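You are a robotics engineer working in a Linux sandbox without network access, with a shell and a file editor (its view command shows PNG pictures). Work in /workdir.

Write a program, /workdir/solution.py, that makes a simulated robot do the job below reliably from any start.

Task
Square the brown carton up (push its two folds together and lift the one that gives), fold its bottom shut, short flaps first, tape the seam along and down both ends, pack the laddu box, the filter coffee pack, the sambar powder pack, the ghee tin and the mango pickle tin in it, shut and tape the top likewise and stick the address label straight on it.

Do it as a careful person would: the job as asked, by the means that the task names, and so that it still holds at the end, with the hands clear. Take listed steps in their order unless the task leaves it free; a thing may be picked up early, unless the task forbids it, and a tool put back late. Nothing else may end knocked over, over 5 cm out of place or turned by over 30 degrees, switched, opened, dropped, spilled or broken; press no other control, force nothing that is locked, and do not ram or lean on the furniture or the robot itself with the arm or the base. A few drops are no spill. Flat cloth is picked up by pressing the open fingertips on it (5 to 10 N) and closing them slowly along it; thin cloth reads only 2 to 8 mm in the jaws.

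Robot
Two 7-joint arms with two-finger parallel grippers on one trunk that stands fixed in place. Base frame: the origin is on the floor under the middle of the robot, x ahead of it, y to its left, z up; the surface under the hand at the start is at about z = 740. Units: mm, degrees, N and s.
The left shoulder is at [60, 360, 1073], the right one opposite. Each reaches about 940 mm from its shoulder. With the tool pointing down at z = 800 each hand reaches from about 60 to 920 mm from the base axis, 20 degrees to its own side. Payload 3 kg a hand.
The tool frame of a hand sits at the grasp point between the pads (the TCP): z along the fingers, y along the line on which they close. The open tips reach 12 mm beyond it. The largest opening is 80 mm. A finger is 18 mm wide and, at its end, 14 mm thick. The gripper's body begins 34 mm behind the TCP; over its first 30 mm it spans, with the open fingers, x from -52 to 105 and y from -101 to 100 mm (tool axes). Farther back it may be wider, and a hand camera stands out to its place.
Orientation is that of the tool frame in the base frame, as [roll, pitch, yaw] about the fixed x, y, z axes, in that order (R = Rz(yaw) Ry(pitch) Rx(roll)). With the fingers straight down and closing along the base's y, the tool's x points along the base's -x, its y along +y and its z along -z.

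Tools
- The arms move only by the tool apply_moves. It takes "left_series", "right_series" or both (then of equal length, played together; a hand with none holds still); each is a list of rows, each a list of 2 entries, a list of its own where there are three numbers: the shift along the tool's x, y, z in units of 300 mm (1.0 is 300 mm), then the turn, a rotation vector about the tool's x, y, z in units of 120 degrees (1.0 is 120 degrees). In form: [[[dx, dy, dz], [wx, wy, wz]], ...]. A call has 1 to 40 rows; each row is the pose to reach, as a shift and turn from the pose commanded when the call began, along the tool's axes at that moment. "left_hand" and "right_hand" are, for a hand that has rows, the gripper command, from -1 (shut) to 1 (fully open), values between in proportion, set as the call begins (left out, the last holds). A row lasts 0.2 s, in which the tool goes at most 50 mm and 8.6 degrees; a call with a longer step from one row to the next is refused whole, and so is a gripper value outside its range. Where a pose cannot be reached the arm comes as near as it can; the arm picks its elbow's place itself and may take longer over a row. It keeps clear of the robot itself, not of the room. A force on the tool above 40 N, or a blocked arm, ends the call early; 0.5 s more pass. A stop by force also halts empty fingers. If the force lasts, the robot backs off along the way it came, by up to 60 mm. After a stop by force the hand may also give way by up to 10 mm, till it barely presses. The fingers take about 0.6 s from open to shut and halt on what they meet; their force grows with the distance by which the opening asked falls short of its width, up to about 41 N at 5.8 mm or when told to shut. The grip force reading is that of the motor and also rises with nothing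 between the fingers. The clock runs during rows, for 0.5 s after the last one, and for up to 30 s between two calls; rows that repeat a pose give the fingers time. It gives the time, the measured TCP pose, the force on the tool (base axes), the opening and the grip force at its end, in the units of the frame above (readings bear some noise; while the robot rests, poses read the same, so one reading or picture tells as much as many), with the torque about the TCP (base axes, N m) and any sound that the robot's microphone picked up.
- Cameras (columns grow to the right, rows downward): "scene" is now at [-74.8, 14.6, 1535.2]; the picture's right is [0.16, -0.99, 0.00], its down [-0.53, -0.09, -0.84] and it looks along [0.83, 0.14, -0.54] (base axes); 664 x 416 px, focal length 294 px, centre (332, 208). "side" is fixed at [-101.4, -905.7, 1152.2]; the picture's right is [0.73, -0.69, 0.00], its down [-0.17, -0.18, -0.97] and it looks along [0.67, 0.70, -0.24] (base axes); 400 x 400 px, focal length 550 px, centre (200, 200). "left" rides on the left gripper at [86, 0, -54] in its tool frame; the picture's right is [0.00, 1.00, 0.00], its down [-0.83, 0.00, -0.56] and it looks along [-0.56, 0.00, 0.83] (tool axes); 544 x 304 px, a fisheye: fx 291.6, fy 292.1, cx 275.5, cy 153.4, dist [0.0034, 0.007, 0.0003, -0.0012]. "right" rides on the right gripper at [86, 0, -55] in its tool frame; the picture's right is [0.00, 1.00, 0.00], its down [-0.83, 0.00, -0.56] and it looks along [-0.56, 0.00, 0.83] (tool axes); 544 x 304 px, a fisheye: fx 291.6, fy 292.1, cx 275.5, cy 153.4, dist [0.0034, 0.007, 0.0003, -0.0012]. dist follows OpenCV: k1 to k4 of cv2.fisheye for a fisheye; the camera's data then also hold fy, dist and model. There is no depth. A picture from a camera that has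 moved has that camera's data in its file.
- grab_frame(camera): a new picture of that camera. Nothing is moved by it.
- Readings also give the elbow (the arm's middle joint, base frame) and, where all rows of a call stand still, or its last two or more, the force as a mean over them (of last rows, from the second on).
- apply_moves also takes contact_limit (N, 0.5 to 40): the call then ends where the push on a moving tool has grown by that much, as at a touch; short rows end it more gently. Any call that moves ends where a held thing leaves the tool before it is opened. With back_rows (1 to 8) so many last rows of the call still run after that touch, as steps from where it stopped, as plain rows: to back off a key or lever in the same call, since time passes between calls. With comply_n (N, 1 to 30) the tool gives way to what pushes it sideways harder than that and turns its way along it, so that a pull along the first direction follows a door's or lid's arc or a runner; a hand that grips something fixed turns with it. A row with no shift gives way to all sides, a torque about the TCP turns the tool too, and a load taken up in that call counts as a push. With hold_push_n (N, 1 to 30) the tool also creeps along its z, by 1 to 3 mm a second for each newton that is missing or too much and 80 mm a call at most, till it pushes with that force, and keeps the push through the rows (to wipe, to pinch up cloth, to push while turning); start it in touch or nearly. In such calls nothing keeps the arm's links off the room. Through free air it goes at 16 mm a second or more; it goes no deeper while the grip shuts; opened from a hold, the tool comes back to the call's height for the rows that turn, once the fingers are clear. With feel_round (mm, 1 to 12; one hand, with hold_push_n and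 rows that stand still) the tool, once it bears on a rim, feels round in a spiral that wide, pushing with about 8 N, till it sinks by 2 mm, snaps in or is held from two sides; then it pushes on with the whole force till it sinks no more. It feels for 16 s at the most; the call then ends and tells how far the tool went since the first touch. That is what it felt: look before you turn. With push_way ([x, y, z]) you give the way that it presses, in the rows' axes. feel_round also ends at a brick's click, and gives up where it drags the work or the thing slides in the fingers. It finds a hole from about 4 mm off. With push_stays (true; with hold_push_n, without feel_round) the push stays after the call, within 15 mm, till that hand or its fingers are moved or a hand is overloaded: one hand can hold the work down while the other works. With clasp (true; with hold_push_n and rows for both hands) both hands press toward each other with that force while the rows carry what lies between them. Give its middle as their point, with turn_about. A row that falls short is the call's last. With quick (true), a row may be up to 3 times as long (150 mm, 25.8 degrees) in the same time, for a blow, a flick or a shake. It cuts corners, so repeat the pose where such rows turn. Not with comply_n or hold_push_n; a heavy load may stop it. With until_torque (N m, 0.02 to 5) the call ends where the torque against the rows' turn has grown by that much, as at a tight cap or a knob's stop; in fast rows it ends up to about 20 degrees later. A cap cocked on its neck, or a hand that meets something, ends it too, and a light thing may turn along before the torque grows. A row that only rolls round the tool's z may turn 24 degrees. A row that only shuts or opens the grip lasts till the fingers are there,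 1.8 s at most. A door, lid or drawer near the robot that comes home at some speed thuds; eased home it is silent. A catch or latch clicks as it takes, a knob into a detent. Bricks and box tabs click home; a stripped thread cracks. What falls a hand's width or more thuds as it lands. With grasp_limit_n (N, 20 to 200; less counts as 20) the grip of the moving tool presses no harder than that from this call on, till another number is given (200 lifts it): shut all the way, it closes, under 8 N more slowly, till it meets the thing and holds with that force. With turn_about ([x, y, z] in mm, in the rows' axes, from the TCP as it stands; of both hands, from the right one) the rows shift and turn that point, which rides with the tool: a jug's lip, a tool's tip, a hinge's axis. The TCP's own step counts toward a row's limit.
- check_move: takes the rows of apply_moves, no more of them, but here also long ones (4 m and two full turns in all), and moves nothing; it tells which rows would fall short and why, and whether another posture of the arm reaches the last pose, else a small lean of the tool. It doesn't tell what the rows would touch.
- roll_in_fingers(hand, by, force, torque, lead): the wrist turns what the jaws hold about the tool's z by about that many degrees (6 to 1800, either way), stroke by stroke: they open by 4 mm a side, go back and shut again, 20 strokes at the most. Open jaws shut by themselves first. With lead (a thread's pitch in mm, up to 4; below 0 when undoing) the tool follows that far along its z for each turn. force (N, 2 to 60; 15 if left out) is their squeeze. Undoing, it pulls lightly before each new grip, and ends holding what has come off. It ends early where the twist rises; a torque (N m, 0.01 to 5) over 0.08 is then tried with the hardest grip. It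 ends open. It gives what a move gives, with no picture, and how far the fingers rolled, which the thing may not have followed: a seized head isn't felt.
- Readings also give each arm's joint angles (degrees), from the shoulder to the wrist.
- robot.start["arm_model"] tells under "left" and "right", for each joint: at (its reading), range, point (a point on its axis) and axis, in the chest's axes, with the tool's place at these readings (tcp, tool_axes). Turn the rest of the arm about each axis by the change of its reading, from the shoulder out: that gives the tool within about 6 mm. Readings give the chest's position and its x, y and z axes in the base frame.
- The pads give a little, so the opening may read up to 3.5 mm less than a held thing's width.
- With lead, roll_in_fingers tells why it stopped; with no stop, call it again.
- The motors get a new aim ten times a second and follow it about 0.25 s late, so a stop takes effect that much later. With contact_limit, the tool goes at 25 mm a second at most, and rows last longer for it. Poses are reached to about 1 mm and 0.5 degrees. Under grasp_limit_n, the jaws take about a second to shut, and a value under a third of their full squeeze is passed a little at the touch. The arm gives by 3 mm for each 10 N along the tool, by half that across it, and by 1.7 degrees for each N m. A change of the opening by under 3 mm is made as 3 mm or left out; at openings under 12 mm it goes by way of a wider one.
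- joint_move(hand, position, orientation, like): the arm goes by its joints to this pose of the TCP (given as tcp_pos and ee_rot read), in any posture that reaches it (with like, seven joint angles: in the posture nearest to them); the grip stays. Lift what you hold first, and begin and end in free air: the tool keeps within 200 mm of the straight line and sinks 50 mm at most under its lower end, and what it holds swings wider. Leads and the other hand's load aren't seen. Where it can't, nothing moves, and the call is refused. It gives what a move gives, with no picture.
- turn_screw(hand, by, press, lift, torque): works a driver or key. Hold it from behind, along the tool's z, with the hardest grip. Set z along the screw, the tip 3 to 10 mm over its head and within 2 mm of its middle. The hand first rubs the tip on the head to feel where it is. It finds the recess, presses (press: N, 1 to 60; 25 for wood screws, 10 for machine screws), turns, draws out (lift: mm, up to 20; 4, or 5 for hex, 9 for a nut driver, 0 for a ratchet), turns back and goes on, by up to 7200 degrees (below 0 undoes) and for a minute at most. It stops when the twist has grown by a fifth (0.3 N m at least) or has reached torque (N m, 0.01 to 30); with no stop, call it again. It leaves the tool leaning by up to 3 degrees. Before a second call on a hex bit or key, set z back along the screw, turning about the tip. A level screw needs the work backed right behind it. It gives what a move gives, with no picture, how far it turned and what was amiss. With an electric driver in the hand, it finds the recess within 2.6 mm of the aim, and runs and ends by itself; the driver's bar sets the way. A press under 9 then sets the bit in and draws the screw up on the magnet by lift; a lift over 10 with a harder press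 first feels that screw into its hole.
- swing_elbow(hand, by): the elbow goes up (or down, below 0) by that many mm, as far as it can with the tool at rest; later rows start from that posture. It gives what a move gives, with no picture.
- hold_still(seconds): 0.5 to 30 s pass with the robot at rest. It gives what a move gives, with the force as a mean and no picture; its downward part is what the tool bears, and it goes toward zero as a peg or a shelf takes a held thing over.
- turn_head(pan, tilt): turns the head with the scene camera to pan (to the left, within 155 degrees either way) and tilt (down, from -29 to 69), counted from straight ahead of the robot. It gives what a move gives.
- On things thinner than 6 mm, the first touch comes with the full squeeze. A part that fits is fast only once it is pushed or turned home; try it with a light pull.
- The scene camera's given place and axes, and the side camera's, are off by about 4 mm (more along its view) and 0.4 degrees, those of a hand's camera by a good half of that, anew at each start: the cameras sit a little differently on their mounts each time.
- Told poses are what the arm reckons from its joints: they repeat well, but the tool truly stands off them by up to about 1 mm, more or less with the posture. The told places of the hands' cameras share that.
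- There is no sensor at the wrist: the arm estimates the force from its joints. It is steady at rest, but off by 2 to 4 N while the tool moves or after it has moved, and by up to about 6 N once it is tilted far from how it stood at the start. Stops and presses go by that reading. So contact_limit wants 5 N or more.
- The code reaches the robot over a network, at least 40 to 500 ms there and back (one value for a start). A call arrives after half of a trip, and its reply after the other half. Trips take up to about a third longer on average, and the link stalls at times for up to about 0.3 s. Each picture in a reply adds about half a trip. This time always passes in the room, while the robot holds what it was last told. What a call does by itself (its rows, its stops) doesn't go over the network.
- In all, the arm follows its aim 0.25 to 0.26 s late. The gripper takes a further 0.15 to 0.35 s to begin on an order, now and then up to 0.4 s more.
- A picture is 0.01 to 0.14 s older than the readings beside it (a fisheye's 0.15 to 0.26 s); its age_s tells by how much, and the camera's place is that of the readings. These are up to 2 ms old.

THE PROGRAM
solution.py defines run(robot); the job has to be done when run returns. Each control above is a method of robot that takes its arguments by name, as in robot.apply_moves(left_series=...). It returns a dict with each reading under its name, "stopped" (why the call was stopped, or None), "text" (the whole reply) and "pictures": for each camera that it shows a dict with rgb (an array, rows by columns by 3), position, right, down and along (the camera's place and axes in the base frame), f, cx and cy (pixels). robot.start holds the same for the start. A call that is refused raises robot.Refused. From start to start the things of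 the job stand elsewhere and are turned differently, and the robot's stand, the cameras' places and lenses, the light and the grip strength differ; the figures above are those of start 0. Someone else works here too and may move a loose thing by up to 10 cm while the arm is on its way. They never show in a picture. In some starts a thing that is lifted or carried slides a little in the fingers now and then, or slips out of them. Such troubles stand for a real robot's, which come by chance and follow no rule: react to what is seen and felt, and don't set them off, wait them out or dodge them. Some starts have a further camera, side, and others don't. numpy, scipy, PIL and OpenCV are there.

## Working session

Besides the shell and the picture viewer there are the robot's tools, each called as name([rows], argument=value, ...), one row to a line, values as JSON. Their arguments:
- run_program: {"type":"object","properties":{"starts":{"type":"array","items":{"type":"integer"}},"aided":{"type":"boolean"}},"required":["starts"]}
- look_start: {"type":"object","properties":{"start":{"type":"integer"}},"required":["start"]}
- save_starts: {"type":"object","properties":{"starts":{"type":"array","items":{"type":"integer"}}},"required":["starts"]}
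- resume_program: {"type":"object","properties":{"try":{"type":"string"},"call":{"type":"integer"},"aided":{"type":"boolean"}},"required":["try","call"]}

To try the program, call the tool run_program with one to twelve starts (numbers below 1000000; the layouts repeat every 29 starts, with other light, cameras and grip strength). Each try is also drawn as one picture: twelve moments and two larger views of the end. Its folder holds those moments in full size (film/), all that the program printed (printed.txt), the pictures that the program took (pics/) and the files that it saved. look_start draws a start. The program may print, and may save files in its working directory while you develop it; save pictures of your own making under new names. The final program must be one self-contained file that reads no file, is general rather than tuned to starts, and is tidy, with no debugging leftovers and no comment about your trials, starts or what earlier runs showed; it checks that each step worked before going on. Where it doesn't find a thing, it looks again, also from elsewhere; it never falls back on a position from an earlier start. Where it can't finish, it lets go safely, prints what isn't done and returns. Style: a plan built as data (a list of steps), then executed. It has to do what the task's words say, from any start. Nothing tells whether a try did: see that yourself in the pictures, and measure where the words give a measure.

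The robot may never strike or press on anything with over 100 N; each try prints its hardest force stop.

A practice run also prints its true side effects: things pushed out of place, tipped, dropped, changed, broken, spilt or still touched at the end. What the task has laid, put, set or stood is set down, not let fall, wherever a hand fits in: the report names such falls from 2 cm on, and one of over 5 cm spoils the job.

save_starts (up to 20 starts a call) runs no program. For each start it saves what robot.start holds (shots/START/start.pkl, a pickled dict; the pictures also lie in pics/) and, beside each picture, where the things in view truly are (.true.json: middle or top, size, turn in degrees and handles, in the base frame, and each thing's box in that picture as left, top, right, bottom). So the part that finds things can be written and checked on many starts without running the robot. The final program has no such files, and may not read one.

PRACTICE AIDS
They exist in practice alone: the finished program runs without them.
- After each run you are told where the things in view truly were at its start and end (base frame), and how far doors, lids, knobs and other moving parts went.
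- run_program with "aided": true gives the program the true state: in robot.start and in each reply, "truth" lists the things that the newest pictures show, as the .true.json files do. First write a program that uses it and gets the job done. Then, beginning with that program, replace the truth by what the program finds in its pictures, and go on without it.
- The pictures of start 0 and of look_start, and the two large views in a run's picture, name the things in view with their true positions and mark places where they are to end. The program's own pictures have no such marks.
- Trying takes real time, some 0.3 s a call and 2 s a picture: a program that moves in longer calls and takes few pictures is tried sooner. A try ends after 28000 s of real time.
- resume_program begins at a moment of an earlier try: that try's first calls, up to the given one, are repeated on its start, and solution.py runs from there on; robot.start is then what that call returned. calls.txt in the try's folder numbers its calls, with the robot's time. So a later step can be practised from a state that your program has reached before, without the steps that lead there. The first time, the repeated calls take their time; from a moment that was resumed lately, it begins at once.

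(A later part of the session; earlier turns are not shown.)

```bash
cd /workdir && ls && wc -l src/*.py && cat dev/cfg.json && sed -n '/=== square the carton up/,$p' runs/090_start71/log.txt | cut -c1-220 | head -80
```

```text
__pycache__
dev
lg.sh
lq.sh
mk.sh
pics
res.sh
runs
shots
show.sh
solution.py
src
start0
tools
v
  115 src/a_geometry.py
  188 src/b_vision.py
   84 src/c_things.py
  126 src/d_body.py
   83 src/e_looking.py
  131 src/f_carton.py
  167 src/g_flaps.py
  128 src/h_tape.py
  170 src/i_goods.py
   90 src/j_label.py
   87 src/z_plan.py
 1369 total
{"stop": "stand the carton bottom up"}=== square the carton up @102 t=184 real=167
#103 L[606,-175,1016] R[606,-489,1016] | C[650,-264,742]25  
   see FLAT [681,-336] 25.9  m0.98 s0.99 err[-2.3 -3.1] 0.9 
#106 L[584,-247,773] w49.6 R[690,-465,773] w49.2 | C[650,-264,742]25  
#107 L[584,-247,773] e[-1,1,14]/0 q[47,83,8,27,-8,70,-14] R[690,-465,771] e[0,0,12]/0 | C[650,-264,742]25   left hand out of reach, approached as far as the arm can: row 1 (row 1: the arm is stretched; short by 3.0 mm an
#108 L[645,-32,773] e[-1,1,14]/0 q[20,52,16,87,-19,43,-56] R[604,-270,771] e[0,0,12]/0 | C[650,-264,742]25  
#109 L[644,-31,923] e[-2,3,14]/0 q[17,38,20,89,-14,56,-58] R[604,-270,920] e[0,-1,11]/0 | C[650,-264,742]25  
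#110 L[596,-1,1029] e[-2,2,13]/0 q[16,17,15,105,20,55,18] R[597,-317,1028] e[0,0,12]/0 | C[650,-264,742]25  
   see FLAT [680,-334] 25.2  m0.98 s1.00 err[-2.8 -1.4] 0.2 MOVED 175
#113 L[605,-176,1017] R[605,-491,1016] | C[650,-264,742]25  
   see FLAT [681,-336] 25.9  m0.98 s0.99 err[-2.2 -3.4] 0.9 
#116 L[584,-247,774] w49.6 R[691,-464,773] w49.2 | C[650,-264,742]25  
#117 L[585,-247,774] e[-1,2,15]/0 q[46,82,11,28,-12,70,-12] R[691,-465,771] e[1,0,12]/0 q[-6,42,-4,105,5,33,-128] | C[650,-264,742]25   left hand out of reach, approached as far as the arm can: row 1 (row 1: the arm is s
#118 L[644,-32,773] e[-1,1,14]/1 q[19,52,18,87,-20,43,-55] R[604,-270,770] e[0,0,11]/0 | C[650,-264,742]25  
#119 L[644,-31,922] e[-1,2,13]/0 q[16,38,22,89,-16,56,-58] R[604,-270,920] e[0,0,11]/0 | C[650,-264,742]25  
#120 L[595,0,1029] e[-2,3,13]/0 q[14,17,16,105,19,55,19] R[598,-317,1027] e[0,0,11]/0 | C[650,-264,742]25  
   see FLAT [680,-336] 24.9  m0.98 s1.00 err[-2.9 -2.7] -0.1 MOVED 176
#123 L[605,-179,1017] R[605,-493,1017] | C[650,-264,742]25  
   see FLAT [680,-335] 25.9  m0.98 s0.99 err[-2.8 -2.4] 0.9 
#126 L[583,-247,774] w49.6 R[690,-464,774] w49.2 | C[650,-264,742]25  
#127 L[583,-247,767] e[-2,1,8]/0 R[690,-464,765] e[0,0,6]/0 | C[650,-264,742]25   left hand out of reach, approached as far as the arm can: row 4 (row 4: the arm is stretched; short by 4.0 mm and 0.0 degrees)
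#128 L[645,-32,767] e[-1,1,8]/0 R[605,-270,764] e[0,0,5]/0 | C[660,-240,742]16  
#129 L[646,-32,916] e[-1,2,7]/0 R[605,-270,913] e[0,0,4]/0 | C[660,-240,742]16  
#130 L[596,-2,1024] e[-1,1,8]/0 R[597,-316,1021] e[0,1,5]/0 | C[660,-240,742]16  
   see FLAT [678,-315] 16.4  m0.98 s1.00 err[-2.9 -1.7] 0.4 MOVED 155
#133 L[602,-156,1015] R[604,-472,1016] | C[660,-240,742]16  
   see FLAT [680,-316] 16.5  m0.98 s1.00 err[-2.2 -3.4] 0.5 
#136 L[605,-212,772] w49.6 R[674,-444,773] w49.2 | C[660,-240,742]16  
#137 L[605,-212,762] e[-1,0,3]/0 F[0,4,6] R[675,-443,764] e[1,0,5]/0 F[-2,0,11] | C[660,-240,742]17  
#138 L[652,-37,762] e[-1,-2,3]/0 F[0,-2,6] R[612,-273,764] e[2,-2,5]/0 F[3,-2,10] | C[689,-88,742]-10  
#139 L[652,-34,908] R[611,-272,908] | C[689,-88,742]-10  
!! Trouble in 'square the carton up': the flat carton does not slide into place
#142 L[652,-34,909] w63.6 | C[689,-88,742]-10  
#143 L[652,-34,1049] | C[689,-88,742]-10  
#144 R[611,-271,909] w63.1 | C[689,-88,742]-10  
#145 R[611,-272,1049] | C[689,-88,742]-10  
#146 Jl [24,4,-1,101,0,74,23] 
#147 Jr [5,-4,-3,111,0,72,2] 
#148 L[596,-3,1017] R[597,-316,1016] | C[689,-88,742]-10  
   see FLAT [674,-165] -9.8  m0.98 s1.00  
#151 L[709,38,779] w49.4 R[639,-368,778] w51.1 | C[689,-88,742]-10  
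#152 L[710,26,754] e[5,14,0]/1 F[2,27,2] q[19,59,11,76,-14,47,-65] R[643,-356,754] e[-1,-13,0]/1 F[-3,-24,1] q[1,38,0,117,-1,25,-78] | C[689,-88,742]-10  
#153 L[705,16,810] F[1,8,0] R[641,-359,772] e[0,-4,-1]/0 F[-1,-6,-2] | C[689,-88,742]-10 lw=24 
#154 L[662,-116,875] R[613,-398,877] | C[689,-88,742]-10 lw=93 
#155 L[657,-142,904] R[621,-354,897] | C[689,-88,742]-10 lw=124 
#156 L[659,-140,906] e[3,6,1]/0 R[627,-322,901] e[0,-7,0]/1 | C[689,-88,742]-10 lw=135 stopped in row 11 (left hand): the force on the tool changed by as much as was asked; the 
#157 L[667,-90,812] R[628,-303,904] | C[689,-88,742]-10 lw=116 
#158 L[671,-60,812] | C[689,-88,742]-10 lw=103 
#159 L[676,-31,842] R[622,-342,923] | C[689,-88,742]-10 lw=85 
#160 L[676,-31,942] R[622,-343,1063] | C[689,-88,742]-10 lw=85 
#161 L[592,-55,1121] R[592,-338,1120] | C[689,-88,742]-10 lw=85 
   see TUBE [644,-221] -9.4 [-15] m0.96 s1.00 err[ 0.2 -2.9] 0.6 MOVED 25
=== stand the carton bottom up @163 t=312 real=292
```

```bash
cd /workdir && cat src/a_geometry.py src/b_vision.py
```

```text
"""Square a flat carton up, tape its bottom, pack it, tape its top and label it.

Lengths are in mm, angles in degrees. PLAN, near the end, lists the steps.
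"""
from contextlib import suppress
from typing import NamedTuple

import cv2
import numpy as np
from scipy.optimize import minimize
from scipy.spatial.transform import Rotation

# ------------------------------------------------------------------ geometry

X, Y, Z = np.eye(3)
HANDS = ("left", "right")
TABLE = 740.0


class Trouble(Exception):
    """A step did not do what it should."""


class Lost(Trouble):
    """A thing is not where it was last seen."""

    def __init__(self, name, shape):
        super().__init__(f"the {name} is not to be seen at its place")
        self.sought = {name: shape}


def vec(*values):
    return np.array(values, float)


def unit(v):
    return np.asarray(v, float) / np.linalg.norm(v)


def sin(degrees):
    return np.sin(np.radians(degrees))


def cos(degrees):
    return np.cos(np.radians(degrees))


def wrap(degrees, period=360):
    return (degrees + period / 2) % period - period / 2


def rot(axis, degrees):
    return Rotation.from_rotvec(unit(axis) * np.radians(degrees)).as_matrix()


def axes(z, x):
    """The orientation with this z axis and about this x axis."""
    z = unit(z)
    x = unit(x - np.dot(x, z) * z)
    return np.column_stack([x, np.cross(z, x), z])


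def turn_between(a, b):
    """The rotation vector, in degrees and in the axes of a, that leads from a to b."""
    return np.degrees(Rotation.from_matrix(a.T @ b).as_rotvec())


class Pose(NamedTuple):
    p: np.ndarray
    R: np.ndarray

    def __matmul__(self, other):
        return Pose(self.at(other.p), self.R @ other.R)

    def at(self, points):
        return self.p + np.asarray(points, float) @ self.R.T

    def local(self, points):
        return (np.asarray(points, float) - self.p) @ self.R

    def inverse(self):
        return Pose(-self.p @ self.R, self.R.T)

    def moved(self, x=0, y=0, z=0):
        return Pose(self.p + vec(x, y, z), self.R)

    def level(self, z):
        return Pose(vec(self.p[0], self.p[1], z), self.R)

    def towards(self, other, share):
        turn = np.radians(turn_between(self.R, other.R)) * share
        return Pose(self.p + (other.p - self.p) * share, self.R @ Rotation.from_rotvec(turn).as_matrix())

    def gap(self, other):
        return np.linalg.norm(self.p - other.p), np.linalg.norm(turn_between(self.R, other.R))

    @property
    def yaw(self):
        return np.degrees(np.arctan2(self.R[1, 0], self.R[0, 0]))


def spot(x, y, yaw=0, z=TABLE):
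    """An upright frame, by default on the table."""
    return Pose(vec(x, y, z), rot(Z, yaw))


def block(xs, ys, zs):
    return np.array([(x, y, z) for x in xs for y in ys for z in zs], float)


def drum(x, y, radius, zs):
    return np.array([(x + radius * cos(a), y + radius * sin(a), z) for a in range(0, 360, 15) for z in zs])


DOWN = axes(-Z, -X)

# -------------------------------------------------------------------- vision


def ramp(value, low, high):
    return np.clip((value - low) / (high - low), 0, 1)


class Colour(NamedTuple):
    """A range of hues with a least saturation; with white, very bright grey counts too."""
    hues: tuple
    saturation: float
    white: float = 0.0

    def share(self, hsv):
        hue, saturation, value = cv2.split(hsv)
        low, high = self.hues
        inside = (high - low) / 2 - np.abs(wrap(hue - (low + high) / 2))
        tinted = ramp(inside, -4, 4) * ramp(saturation / self.saturation, 0.5, 1.5) * ramp(value, 0.12, 0.25)
        return np.maximum(tinted, self.white * ramp(value, 1.4, 2.0) * ramp(saturation, 0.4, 0.25))


CARD = Colour((25, 38), 0.2)
RED = Colour((-9, 9), 0.15)
ROLL = Colour((-9, 36), 0.2)
PAPER = Colour((0, -20), 1.0, white=1.0)


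class Picture:
    """A camera's picture, scaled so that the table is grey with a brightness of 1."""

    def __init__(self, data, hidden=(), grey=None):
        self.eye = np.array(data["position"], float)
        self.axes = np.array([data["right"], data["down"], data["along"]], float)
        self.focal = vec(data["f"], data.get("fy", data["f"]))
        self.middle = vec(data["cx"], data["cy"])
        self.dist = data["dist"] if data.get("model") == "fisheye" else None
        rgb = np.asarray(data["rgb"], np.float32)
        self.clear = np.ones(rgb.shape[:2], np.uint8)
        for solid in hidden:
            if ((solid - self.eye) @ self.axes[2]).min() > 0:
                cv2.fillConvexPoly(self.clear, cv2.convexHull(self.project(solid).astype(np.int32)), 0)
        self.grey = self.table_colour(rgb) if grey is None else grey
        self.rgb = rgb / self.grey

    def project(self, points):
        local = (points - self.eye) @ self.axes.T
        radius = np.hypot(local[..., 0], local[..., 1]) + 1e-9
        angle = np.arctan2(radius, local[..., 2])
        if self.dist is None:
            stretch = np.tan(np.minimum(angle, 1.5))
        else:
            stretch = angle * np.polyval([*self.dist[::-1], 1], angle ** 2)
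        return self.middle + self.focal * local[..., :2] * (stretch / radius)[..., None]

    def sample(self, points, image=None):
        """The colours at a grid of points, and which of the points are in view."""
        pixels = self.project(points).astype(np.float32)
        colours = cv2.remap(self.rgb if image is None else image, pixels, None, cv2.INTER_LINEAR)
        return colours, cv2.remap(self.clear.astype(np.float32), pixels, None, cv2.INTER_LINEAR) > 0.99

    def table_colour(self, rgb):
        colours, seen = self.sample(block(range(580, 1000, 6), range(-600, 300, 6), [TABLE])[None], rgb)
        logs = np.log(colours[seen] + 1)
        tints = logs - logs.mean(1, keepdims=True)
        alike = np.ones(len(logs), bool)
        for width in (0.2, 0.1, 0.06):
            alike = np.linalg.norm(tints - np.median(tints[alike], 0), axis=1) < width
        return np.exp(np.median(tints[alike], 0) + np.median(logs[alike])).astype(np.float32)


class Overhead:
    """A picture cast on a level plane: a square map about a centre, step mm to the pixel."""

    def __init__(self, picture, centre, reach, step):
        self.eye, self.step = picture.eye, step
        self.corner = centre - vec(reach, reach, 0)
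        ticks = np.arange(0, 2 * reach, step)
        self.points = self.corner + np.dstack([*np.meshgrid(ticks, ticks), np.zeros((len(ticks),) * 2)])
        rgb, self.seen = picture.sample(self.points)
        self.hsv = cv2.cvtColor(rgb, cv2.COLOR_RGB2HSV)

    def outline(self, solids):
        """The mask of the pixels that these convex solids cover."""
        mask = np.zeros(self.seen.shape, np.uint8)
        for solid in solids:
            rays = solid - self.eye
            cast = self.eye + rays * ((self.corner[2] - self.eye[2]) / np.minimum(rays[:, 2:], -20))
            pixels = np.round((cast - self.corner)[:, :2] / self.step * 16).astype(np.int32)
            cv2.fillConvexPoly(mask, cv2.convexHull(pixels), 1, shift=4)
        return mask


class Shape(NamedTuple):
    """How a thing looks: parts(*joints) lists its convex solids, each with its colour."""
    parts: object
    reach: float
    height: float
    least_match: float
    joints: tuple = ()
    symmetry: float = 180


class Sighting(NamedTuple):
    frame: Pose
    joints: tuple
    match: float
    seen: float
    pictures: list


def climb(score, start, steps):
    """Maximise score, starting anew with ever smaller steps."""
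    best = np.array(start, float)
    for size in (1, -0.4, 0.15):
        simplex = np.vstack([np.zeros(len(best)), np.eye(len(best)) * size])
        options = {"initial_simplex": simplex, "xatol": abs(size) / 12, "fatol": np.inf}
        best = best + steps * minimize(lambda shift: -score(best + steps * shift), simplex[0],
                                       method="Nelder-Mead", options=options).x
    return best


def fit(pictures, shape, guess, margin=40, step=1.0):
    """Slide, turn and bend the shape from a guess until its outline best covers its colours."""
    centre = guess.at(vec(0, 0, shape.height))
    maps = [Overhead(picture, centre, shape.reach + margin, step) for picture in pictures]
    colours = {colour for colour, _ in shape.parts(*shape.joints)}
    print_size = np.ones((2 * round(2 / step) + 1,) * 2)
    evidence = [(view, colour, (2 * cv2.morphologyEx(colour.share(view.hsv), cv2.MORPH_CLOSE, print_size) - 1) * view.seen)
                for view in maps for colour in colours]

    def masks(values):
        frame, parts = spot(*values[:3], guess.p[2]), shape.parts(*values[3:])
        for view, colour, votes in evidence:
            yield view, votes, view.outline([frame.at(solid) for own, solid in parts if own == colour])

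    def score(values):
        return sum(float(votes[mask > 0].sum()) for _, votes, mask in masks(values))

    stride = 8 * step
    values = climb(score, [*guess.p[:2], guess.yaw, *shape.joints],
                   vec(stride, stride, min(8, 60 * stride / shape.reach), *[12] * len(shape.joints)))
    inner, outer, seen = [], [], []
    blur, band = (np.ones((2 * round(width / step) + 1,) * 2, np.uint8) for width in (4, 11))
    for view, votes, mask in masks(values):
        inner.append(votes[(mask > 0) & view.seen])
        outer.append(votes[(cv2.dilate(mask, band) > cv2.dilate(mask, blur)) & view.seen])
        seen.append(len(inner[-1]) / max(1, mask.sum()))
    inner, outer = np.concatenate(inner), np.concatenate(outer)
    match = (inner.mean() - outer.mean()) / 2 if len(inner) and len(outer) else 0.0
    return Sighting(spot(*values[:3], guess.p[2]), tuple(values[3:]), match, max(seen), pictures)


def patches(picture, shape):
    """Frames on the table under the patches of the shape's first colour, the largest first."""
    colour = shape.parts(*shape.joints)[0][0]
    view = Overhead(picture, vec(780, -150, TABLE + shape.height), 680, 2.0)
    on_table = view.seen & (np.abs(view.points[..., 0] - 770) < 260)
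    share = (colour if colour == PAPER else colour._replace(white=0)).share(view.hsv)
    mask = cv2.morphologyEx(((share > 0.5) & on_table).astype(np.uint8), cv2.MORPH_CLOSE, np.ones((3, 3)))
    mask = cv2.morphologyEx(mask, cv2.MORPH_OPEN, np.ones((4, 4)))
    contours = cv2.findContours(mask, cv2.RETR_EXTERNAL, cv2.CHAIN_APPROX_SIMPLE)[0]
    found = []
    for contour in sorted(contours, key=cv2.contourArea, reverse=True):
        middle, _, yaw = cv2.minAreaRect(contour)
        if 0.04 < cv2.contourArea(contour) * (view.step / shape.reach) ** 2 < 5:
            found += [spot(*(view.corner[:2] + vec(*middle) * view.step), wrap(yaw + turn, 180)) for turn in (0, 90)]
    return found[:8]


def recognise(pictures, shape, guess=None):
    """The sighting of the shape near the guess, or else anywhere on the table; None if there is none."""
    fine = float(np.clip(shape.reach / 200, 0.5, 1))

    def best_of(seeds):
        rough = [fit(pictures, shape, seed, 110, 3 * fine) for seed in seeds]
        if rough:
            best = max(rough, key=lambda found: found.match * min(1, found.seen / 0.8))
            found = fit(pictures, shape._replace(joints=best.joints), best.frame, 30, fine)
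            if found.match > shape.least_match and found.seen > 0.5:
                return found._replace(frame=spot(*found.frame.p[:2], wrap(found.frame.yaw, shape.symmetry),
                                                 found.frame.p[2]))
        return None

    if guess is not None and (found := best_of([guess])):
        if np.linalg.norm(found.frame.p - guess.p) < 30 and abs(wrap(found.frame.yaw - guess.yaw, shape.symmetry)) < 20:
            return found
    return best_of([guess] * (guess is not None) + [seed for picture in pictures for seed in patches(picture, shape)])
```

```bash
cd /workdir && cat src/c_things.py src/d_body.py
```

```text
# -------------------------------------------------------------------- things
# A carton's frame has x across it, away from the robot, and y along its seam.

HALF_WIDTH, HALF_LENGTH, FLAP = 77, 112, 75
UPRIGHT_RIM, UPTURNED_RIM = 103.0, 176.5
FEEDER_HEIGHT = 75


class Good(NamedTuple):
    """A thing to pack, its place in the carton, and how the hand leans and slants to get it there."""
    name: str
    size: tuple
    colour: Colour
    place: tuple
    lean: float
    slant: float
    lift: float

    @property
    def round(self):
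        return self.size[0] == self.size[1]

    @property
    def shape(self):
        length, width, height = self.size
        solid = (drum(0, 0, width / 2, (0, height)) if self.round
                 else block((-length / 2, length / 2), (-width / 2, width / 2), (0, height)))
        return Shape(lambda: [(self.colour, solid)], length / 2 + 20, height, 0.6, symmetry=15 if self.round else 180)


GOODS = (
    Good("laddu box", (110, 55, 35), Colour((-32, -7), 0.15, 0.8), (6, -43, 0), 20, 20, 6),
    Good("filter coffee pack", (90, 50, 36), Colour((115, 170), 0.09, 0.8), (6, 38, 0), 20, -16, 8),
    Good("sambar powder pack", (85, 50, 30), Colour((7, 26), 0.2, 0.8), (6, 38, 36), 17, -12, 2),
    Good("ghee tin", (54, 54, 40), Colour((35, 58), 0.2, 1.0), (-24, -43, 35), 5, 8, 2),
    Good("mango pickle tin", (54, 54, 40), Colour((-8, 9), 0.15, 1.0), (34, -43, 35), 25, 10, 4),
)


def flat_parts():
    return [(CARD, block((-125.5, 125.5), (-185, 185), (0, 9)))]


def tube_parts(skew):
    """The squared carton on its side, its top skew mm to the left of its bottom."""
    return [(CARD, np.vstack([block((-125.5, 125.5), (-113, 113), (0,)),
                              block((-125.5, 125.5), (skew - 113, skew + 113), (156,))]))]


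def carton_parts(rim, near=None, far=None, right=None, left=None):
    """The standing carton, shut or with its upper flaps leaning outward by these angles."""
    if near is None:
        return [(CARD, block((-79, 79), (-114, 114), (0, rim + 2)))]
    solids = [block((-79, 79), (-114, 114), (0, rim))] * (rim == UPRIGHT_RIM)
    for side, long, short in ((-1, near, right), (1, far, left)):
        solids += [vec(side * HALF_WIDTH, 0, 0) + block((-2, 2), (-112, 112), (0, rim)),
                   vec(0, side * HALF_LENGTH, 0) + block((-77, 77), (-2, 2), (0, rim - 4)),
                   vec(side * HALF_WIDTH, 0, rim) + block((-2, 2), (-110, 110), (0, FLAP)) @ rot(Y, side * long).T,
                   vec(0, side * HALF_LENGTH, rim - 4) + block((-73, 73), (-2, 2), (0, FLAP)) @ rot(X, -side * short).T]
    return [(CARD, solid) for solid in solids]


def gun_parts():
    """The tape gun on its side: handle, roll and hub, about the place where it is gripped."""
    return [(RED, block((-117.5, 12), (-12, 12), (17, 41))),
            (ROLL, drum(71, 26, 55.5, (5.5, 52.5))),
            (RED, drum(71, 26, 36, (52,)))]


def label_shape(height):
    return Shape(lambda: [(PAPER, block((-57, 57), (-38, 38), (height,)))], 70, height, 0.4)


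FLAT = Shape(flat_parts, 230, 9, 0.68)
TUBE = Shape(tube_parts, 200, 156, 0.7, joints=(0,))
UPTURNED_OPEN = Shape(lambda: carton_parts(UPTURNED_RIM, 0, 0, 0, 0), 220, UPTURNED_RIM + FLAP, 0.55)
UPTURNED_SHUT = Shape(lambda: carton_parts(UPTURNED_RIM), 200, UPTURNED_RIM, 0.6)
UPRIGHT_OPEN = Shape(lambda: carton_parts(UPRIGHT_RIM, 0, 0, 0, 0), 200, UPRIGHT_RIM + FLAP, 0.55)
UPRIGHT_SPREAD = Shape(lambda *flaps: carton_parts(UPRIGHT_RIM, *flaps), 220, UPRIGHT_RIM + 40, 0.45, (50,) * 4)
UPRIGHT_SHUT = Shape(lambda: carton_parts(UPRIGHT_RIM), 180, UPRIGHT_RIM, 0.6)
TAPE_GUN = Shape(gun_parts, 150, 40, 0.6, symmetry=360)
LABEL = label_shape(FEEDER_HEIGHT)
STUCK_LABEL = label_shape(UPRIGHT_RIM + 2)

# --------------------------------------------------------------------- robot

HOME = {"left": Pose(vec(600, 130, 1150), DOWN), "right": Pose(vec(600, -340, 1150), DOWN)}
ASIDE = Pose(vec(600, 480, 1150), DOWN)
HOME_JOINTS = {"left": [20, 4, 3, 101, 0, 74, 23], "right": [2, -4, 0, 111, 0, 72, 2]}
SHOULDER = {"left": vec(60, 360), "right": vec(60, -360)}
CAMERA_PLACE = vec(86, 0, -54.5)
HAND_SOLIDS = [block((-33, 33), (-106, 106), (-30, -110)), block((-56, 104), (-22, 22), (-30, -90)),
               drum(0, 0, 52, (-100, -200))]


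class Body:
    """The robot, moved along poses that are given in the base frame."""

    def __init__(self, robot):
        self.robot = robot
        self.reply = robot.start
        self.aim = {hand: self.pose(hand) for hand in HANDS}
        self.grey = {}

    def pose(self, hand):
        turn = Rotation.from_euler("xyz", self.reply[hand + "_ee_rot"], degrees=True)
        return Pose(vec(*self.reply[hand + "_tcp_pos"]), turn.as_matrix())

    def force(self, hand):
        return vec(*self.reply[hand + "_force"])

    def width(self, hand):
        return self.reply[hand + "_grip_width"]

    def heard(self, sound):
        return any(line.startswith("heard") and sound in line for line in self.reply["text"].splitlines())

    def move(self, left=None, right=None, jaws=None, mm=40, deg=8, hold=0, **options):
        """Take each hand through its pose or list of poses, by at most mm and deg a row.

        jaws is the opening of the hands that move, or one for each by name.
        Tells whether a contact_limit was met; any other stop is trouble.
        """
        ways = {hand: [self.aim[hand]] + (way if isinstance(way, list) else [way])
                for hand, way in zip(HANDS, (left, right)) if way is not None}
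        legs = max(len(way) for way in ways.values())
        ways = {hand: way + way[-1:] * (legs - len(way)) for hand, way in ways.items()}
        rows = []
        for leg in range(1, legs):
            gaps = np.array([way[leg - 1].gap(way[leg]) for way in ways.values()])
            count = max(1, int(np.ceil((gaps / (mm, deg)).max() - 1e-6)))
            rows += [{hand: way[leg - 1].towards(way[leg], (i + 1) / count) for hand, way in ways.items()}
                     for i in range(count)]
        rows += rows[-1:] * hold
        if jaws is not None:
            openings = jaws if isinstance(jaws, dict) else dict.fromkeys(ways, jaws)
            options.update({hand + "_hand": float(opening) / 40 - 1 for hand, opening in openings.items()})
        for first in range(0, len(rows), 40):
            if self.play(rows[first:first + 40], options):
                return True
        return False

    def play(self, rows, options):
        series = {}
        for hand in rows[0]:
            origin = self.aim[hand]
            series[hand + "_series"] = [[(origin.local(row[hand].p) / 300).tolist(),
                                         (turn_between(origin.R, row[hand].R) / 120).tolist()] for row in rows]
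        self.reply = self.robot.apply_moves(**series, **options)
        self.aim.update(rows[-1])
        stopped = self.reply["stopped"]
        short = [hand for hand in rows[0] if max(np.divide(self.aim[hand].gap(self.pose(hand)), (25, 12))) > 1]
        if stopped or short:
            self.aim = {hand: self.pose(hand) for hand in HANDS}
        if stopped and "contact_limit" not in options:
            raise Trouble(f"the arm stopped: {stopped}")
        if short and not stopped:
            raise Trouble(f"the {short[0]} hand fell short of its pose")
        return bool(stopped)

    def move_both(self, frame, pairs, **options):
        """Take both hands through pairs of poses that are given in a frame."""
        return self.move(*([frame @ pair[i] for pair in pairs] for i in (0, 1)), **options)

    def grip(self, hand, opening, hold=3, **options):
        self.move(**{hand: self.aim[hand]}, jaws=opening, hold=hold, **options)

    def take_stock(self, hand):
        """With the hand in free air: a stop or a hard push may have shifted the pose that the robot counts from."""
        if max(np.divide(self.aim[hand].gap(self.pose(hand)), (3, 1.2))) > 1:
            self.aim[hand] = self.pose(hand)

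    def go_home(self, *hands):
        """Bring raised hands to their rest and their usual posture, first the one that reaches farther across."""
        for hand in sorted(hands or HANDS, key=lambda hand: (self.aim[hand].p - HOME[hand].p)[1] / SHOULDER[hand][1]):
            euler = Rotation.from_matrix(HOME[hand].R).as_euler("xyz", degrees=True)
            self.reply = self.robot.joint_move(hand=hand, position=HOME[hand].p.tolist(),
                                               orientation=euler.tolist(), like=HOME_JOINTS[hand])
            self.aim[hand] = HOME[hand]
            if self.reply["stopped"]:
                self.aim[hand] = self.pose(hand)
                raise Trouble(f"the arm stopped: {self.reply['stopped']}")

    def picture(self, camera, hidden=()):
        """A new picture in which both hands and these solids are masked out."""
        data = self.robot.grab_frame(camera=camera)["pictures"][camera]
        hidden = list(hidden)
        for hand in HANDS:
            half = self.width(hand) / 2
            finger = np.vstack([block((-13, 13), (half - 3, half + 18), (-9, 15)),
                                block((-15, 15), (half + 3, half + 32), (-34,))])
            solids = [finger, finger * (1, -1, 1)] + HAND_SOLIDS * (hand != camera)
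            hidden += [self.pose(hand).at(solid) for solid in solids]
        picture = Picture(data, hidden, self.grey.get(camera))
        self.grey[camera] = picture.grey
        return picture


def reach_of(hand, frame):
    """How far a place is from a hand's shoulder, and in which direction."""
    offset = frame.p[:2] - SHOULDER[hand]
    return np.linalg.norm(offset), np.degrees(np.arctan2(offset[1], offset[0]))


def viewing(target, distance, heading=0, slant=24, bank=0):
    """The pose from which a hand's camera sees the target, slant degrees off the vertical."""
    turn = rot(Z, heading) @ rot(X, bank) @ rot(Y, 30 - slant)
    eye = target + turn @ vec(-sin(30), 0, cos(30)) * distance
    return Pose(eye - turn @ DOWN @ CAMERA_PLACE, turn @ DOWN)
```

```bash
cd /workdir && cat src/e_looking.py src/f_carton.py
```

```text
# ------------------------------------------------------------------- looking

FLAT_SPOT = spot(672, -160, -10)
BOTTOM_SPOT = spot(658, -182, -4)
WORK_SPOT = spot(660, -190, -14)
TOP_SPOT = spot(668, -135, -2)
LOOKOUTS = (HOME, {hand: pose.moved(-70, -130, 30) for hand, pose in HOME.items()},
            {hand: pose.moved(70, 110, 0) for hand, pose in HOME.items()})


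class Held(NamedTuple):
    """A thing in a hand, its width in the jaws, and the hand's pose that puts it back."""
    name: str
    width: float
    origin: Pose


class Job:
    """The robot, where each thing was last seen, what each hand holds, and what has slipped out."""

    def __init__(self, robot):
        self.body = Body(robot)
        self.places = {}
        self.holding = {}
        self.dropped = {}

    def pictures(self, cameras, sought):
        """New pictures in which to look for things. The gun's hub looks like a tin, so it is masked out."""
        gun = self.places.get("tape gun")
        hidden = [] if gun is None or "tape gun" in sought else [gun.at(solid) for _, solid in gun_parts()]
        return [self.body.picture(camera, hidden) for camera in cameras]


def search_table(job, shapes):
    """Find these things from above, going on to further lookouts while one is missing."""
    body, missing = job.body, dict(shapes)
    body.go_home()
    for lookout in LOOKOUTS:
        body.move(**lookout, jaws=80)
        pictures = job.pictures(HANDS + ("scene",) * (lookout is LOOKOUTS[-1]), shapes)
        for name, shape in list(missing.items()):
            sightings = [found for picture in pictures if (found := recognise([picture], shape))]
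            if sightings:
                job.places[name] = max(sightings, key=lambda found: found.match * found.seen).frame
                del missing[name]
        if not missing:
            return
    raise Trouble("cannot find the " + " or the ".join(missing))


def sight(job, name, shape, views):
    """Look at a thing from views(its frame), a pose for each hand by name, following it if it has moved."""
    body = job.body
    for _ in range(4):
        expected = job.places[name]
        poses = views(expected)
        body.move(**poses)
        for hand in poses:
            body.take_stock(hand)
        found = recognise(job.pictures(poses, [name]), shape, expected)
        if found is None:
            break
        job.places[name] = found.frame
        if np.linalg.norm(found.frame.p - expected.p) < 30:
            return found
    raise Lost(name, shape)


def sight_carton(job, shape, hands=HANDS):
    def views(frame):
        top = frame.at(vec(0, 0, shape.height))
        distance = {FLAT: 380, TUBE: 330}.get(shape, 290)
        bank = 20 * (len(hands) - 1)
        return {hand: viewing(top + 60 * side * Y, distance, 0, 24, -bank * side)
                for hand, side in zip(HANDS, (1, -1)) if hand in hands}

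    return sight(job, "carton", shape, views)


def survey(job):
    search_table(job, {"tape gun": TAPE_GUN})
    search_table(job, {"carton": FLAT, "address label": LABEL, **{good.name: good.shape for good in GOODS}})

# ------------------------------------------------ squaring and turning over


def slide_flat_carton(job):
    """Press on both ends of the flat carton and slide it to where the hands reach its folds well."""
    body = job.body
    for _ in range(4):
        frame = sight_carton(job, FLAT).frame
        distance, angle = frame.gap(FLAT_SPOT)
        if distance < 10 and angle < 3:
            return
        nearer = np.clip(reach_of("left", frame @ spot(0, 120, 0, 0))[0] - 770, 35, 60)
        pressing = [Pose(vec(-nearer, 120 * side, 19), axes(-Z, side * Y)) for side in (1, -1)]
        body.move_both(frame, [raised(pressing, 130), raised(pressing, 14)], jaws=50)
        body.move_both(frame, [pressing], mm=2.5)
        body.move_both(FLAT_SPOT, [pressing], mm=8, deg=2)
        body.move_both(FLAT_SPOT, [raised(pressing, 150)])
        job.places["carton"] = FLAT_SPOT
    raise Trouble("the flat carton does not slide into place")


def at_folds(opening, squeeze, swing=None):
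    """Fingertips at the flat carton's two folds as its lower crease opens and its long wall swings up."""
    diagonal = np.hypot(220 + 150 * cos(opening), 150 * sin(opening))
    if swing is None:
        level = np.degrees(np.arcsin(150 * sin(opening) / diagonal))
        swing = level + (opening - level) * max(0, 1 - opening / 40)
    other = opening - swing
    drift = np.clip((opening - 20) / 70, 0, 1)
    crease = vec(-21 * drift, -35 - 110 * drift, 14)
    tips = (crease + vec(0, 220 * cos(swing) - squeeze, 220 * sin(swing)),
            crease + vec(0, squeeze - 150 * cos(other), 150 * sin(other)))
    tilts = np.clip(other - 36, 0, 50), np.clip(swing - 30, 0, 50) * (opening > 50)
    turns = [rot(X, -side * tilt) @ axes(-Z, side * Y) for side, tilt in zip((1, -1), tilts)]
    return [Pose(tip + 9 * turn[:, 0], turn) for tip, turn in zip(tips, turns)]


def raised(pair, height):
    return [pose.moved(z=height) for pose in pair]


def square_up(job):
    """Push the folds together, lift the left one, and bend the creases past square so that they stay."""
    body = job.body
    slide_flat_carton(job)
    frame = job.places["carton"]
    apart = at_folds(0, -12)
    body.move_both(frame, [raised(apart, 130), raised(apart, 25)], jaws=50)
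    body.move_both(frame, [apart, at_folds(0, 14)], mm=5)
    body.move_both(frame, [at_folds(*step) for step in ((4, 14), (8, 12), (12, 9), (16, 6), (22, 3))], mm=4)
    body.move_both(frame, [at_folds(opening, -1) for opening in range(30, 91, 10)], mm=10)

    def bend(*steps, **options):
        body.move_both(frame, [at_folds(opening, -2, swing) for opening, swing in steps], deg=4, **options)

    bend((100, 39), (110, 43), (120, 45), mm=8)
    bend((128, 46), (136, 47), (136, 46), mm=4, contact_limit=15)
    bend((133, 40), (127, 30), (118, 22), (112, 17), mm=8)
    left, right = at_folds(112, -2, 17)
    body.move(left=frame @ left.moved(y=30), mm=3)
    body.move_both(frame, [(left.moved(0, 60, 30), right.moved(0, -40, 20))], mm=10)
    body.move_both(frame, [(left.moved(0, 60, 130), right.moved(0, -40, 160))])
    job.places["carton"] = frame @ spot(-21, -35, 0, 0)
    skew, = sight_carton(job, TUBE).joints
    if abs(skew) > 65:
        raise Trouble("the carton has not stayed square")


def at_end_wall(side, tilt, roll, squeeze):
    """Fingertips at an end wall, the hand tilt degrees below level and rolled about its own axis."""
    reach = HALF_LENGTH + 2 + 12 * cos(tilt) + 9 * sin(tilt) - squeeze
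    return Pose(side * reach * Y, rot(X, side * tilt) @ rot(Y, roll) @ axes(-side * Y, -Z))


def shove(job, distance):
    """Push the carton along its seam, to the left or, below 0, to the right."""
    body, frame, side = job.body, job.places["carton"], -1 if distance > 0 else 1
    pushing = at_end_wall(side, 45, 0, 0).moved(z=65)
    hand, other = HANDS[::side]
    body.move(**{hand: [frame @ pushing.moved(0, 45 * side, 150), frame @ pushing.moved(y=25 * side)],
                 other: HOME[other].moved(y=-120 * side)}, jaws=60)
    body.move(**{hand: frame @ pushing.moved(y=distance)}, mm=8)
    body.move(**{hand: [frame @ pushing.moved(y=distance + 25 * side), frame @ pushing.moved(0, distance + 45 * side, 200)]})
    job.places["carton"] = frame @ spot(0, distance, 0, 0)


def turn_over(job, hold, landing, angle, tilt, opening, left_ahead=0):
    """Clasp the carton at the frame hold, roll it by the angle, and set it down with that frame at landing.

    With the left hand rolled 90 degrees ahead, its fingers lie one above the other and keep a tube square.
    """
    body, squeeze = job.body, 10

    def carry(*steps, **options):
        body.move(*[[frame @ at_end_wall(side, slope, roll + left_ahead * (side > 0), push)
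                     for frame, slope, roll, push in steps] for side in (1, -1)], **options)

    carry((hold.moved(z=190), 50, 0, -50), (hold.moved(z=70), tilt, 0, -25), (hold, tilt, 0, -14), jaws=opening, mm=25)
    carry((hold, tilt, 0, squeeze), mm=4)
    aloft = landing.level(TABLE + 208)
    carry((hold.moved(z=25), tilt, 0, squeeze), (aloft, tilt, 0, squeeze), mm=10, deg=3)
    carry(*[(aloft, tilt, roll, squeeze) for roll in range(45, angle + 1, 45)], mm=15)
    carry((landing.moved(z=10), tilt, angle, squeeze), mm=12)
    carry((landing.moved(z=-1), tilt, angle, squeeze), mm=2)
    carry((landing, tilt, angle, -15), mm=5)
    carry((landing.moved(z=50), 15, angle, -45), (landing.level(1100), 50, angle - 90, -90))
    body.go_home()


def stand_bottom_up(job):
    found = sight_carton(job, TUBE)
    aside = WORK_SPOT.p[1] - 22 - found.frame.p[1] - found.joints[0] / 2
    if abs(aside) > 22:
        shove(job, aside)
        found = sight_carton(job, TUBE)
    skew, = found.joints
    height = np.sqrt(150 ** 2 - skew ** 2) - 23
    hold = found.frame @ spot(-21, 0.8 * skew, 0, height)
    turn_over(job, hold, BOTTOM_SPOT @ spot(height - 79, 0, 0, 125.5 + 21), 90, 2, {"left": 26, "right": 42}, left_ahead=90)
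    job.places["carton"] = BOTTOM_SPOT
    try:
        sight_carton(job, UPTURNED_OPEN)
    except Lost:
        raise Trouble("the carton does not stand bottom up") from None


def turn_upright(job):
    hold = sight_carton(job, UPTURNED_SHUT).frame @ spot(0, 0, 0, UPTURNED_RIM + 2 - 75)
    turn_over(job, hold, WORK_SPOT @ spot(0, 0, 0, 75), 180, 7, 40)
    job.places["carton"] = WORK_SPOT
```

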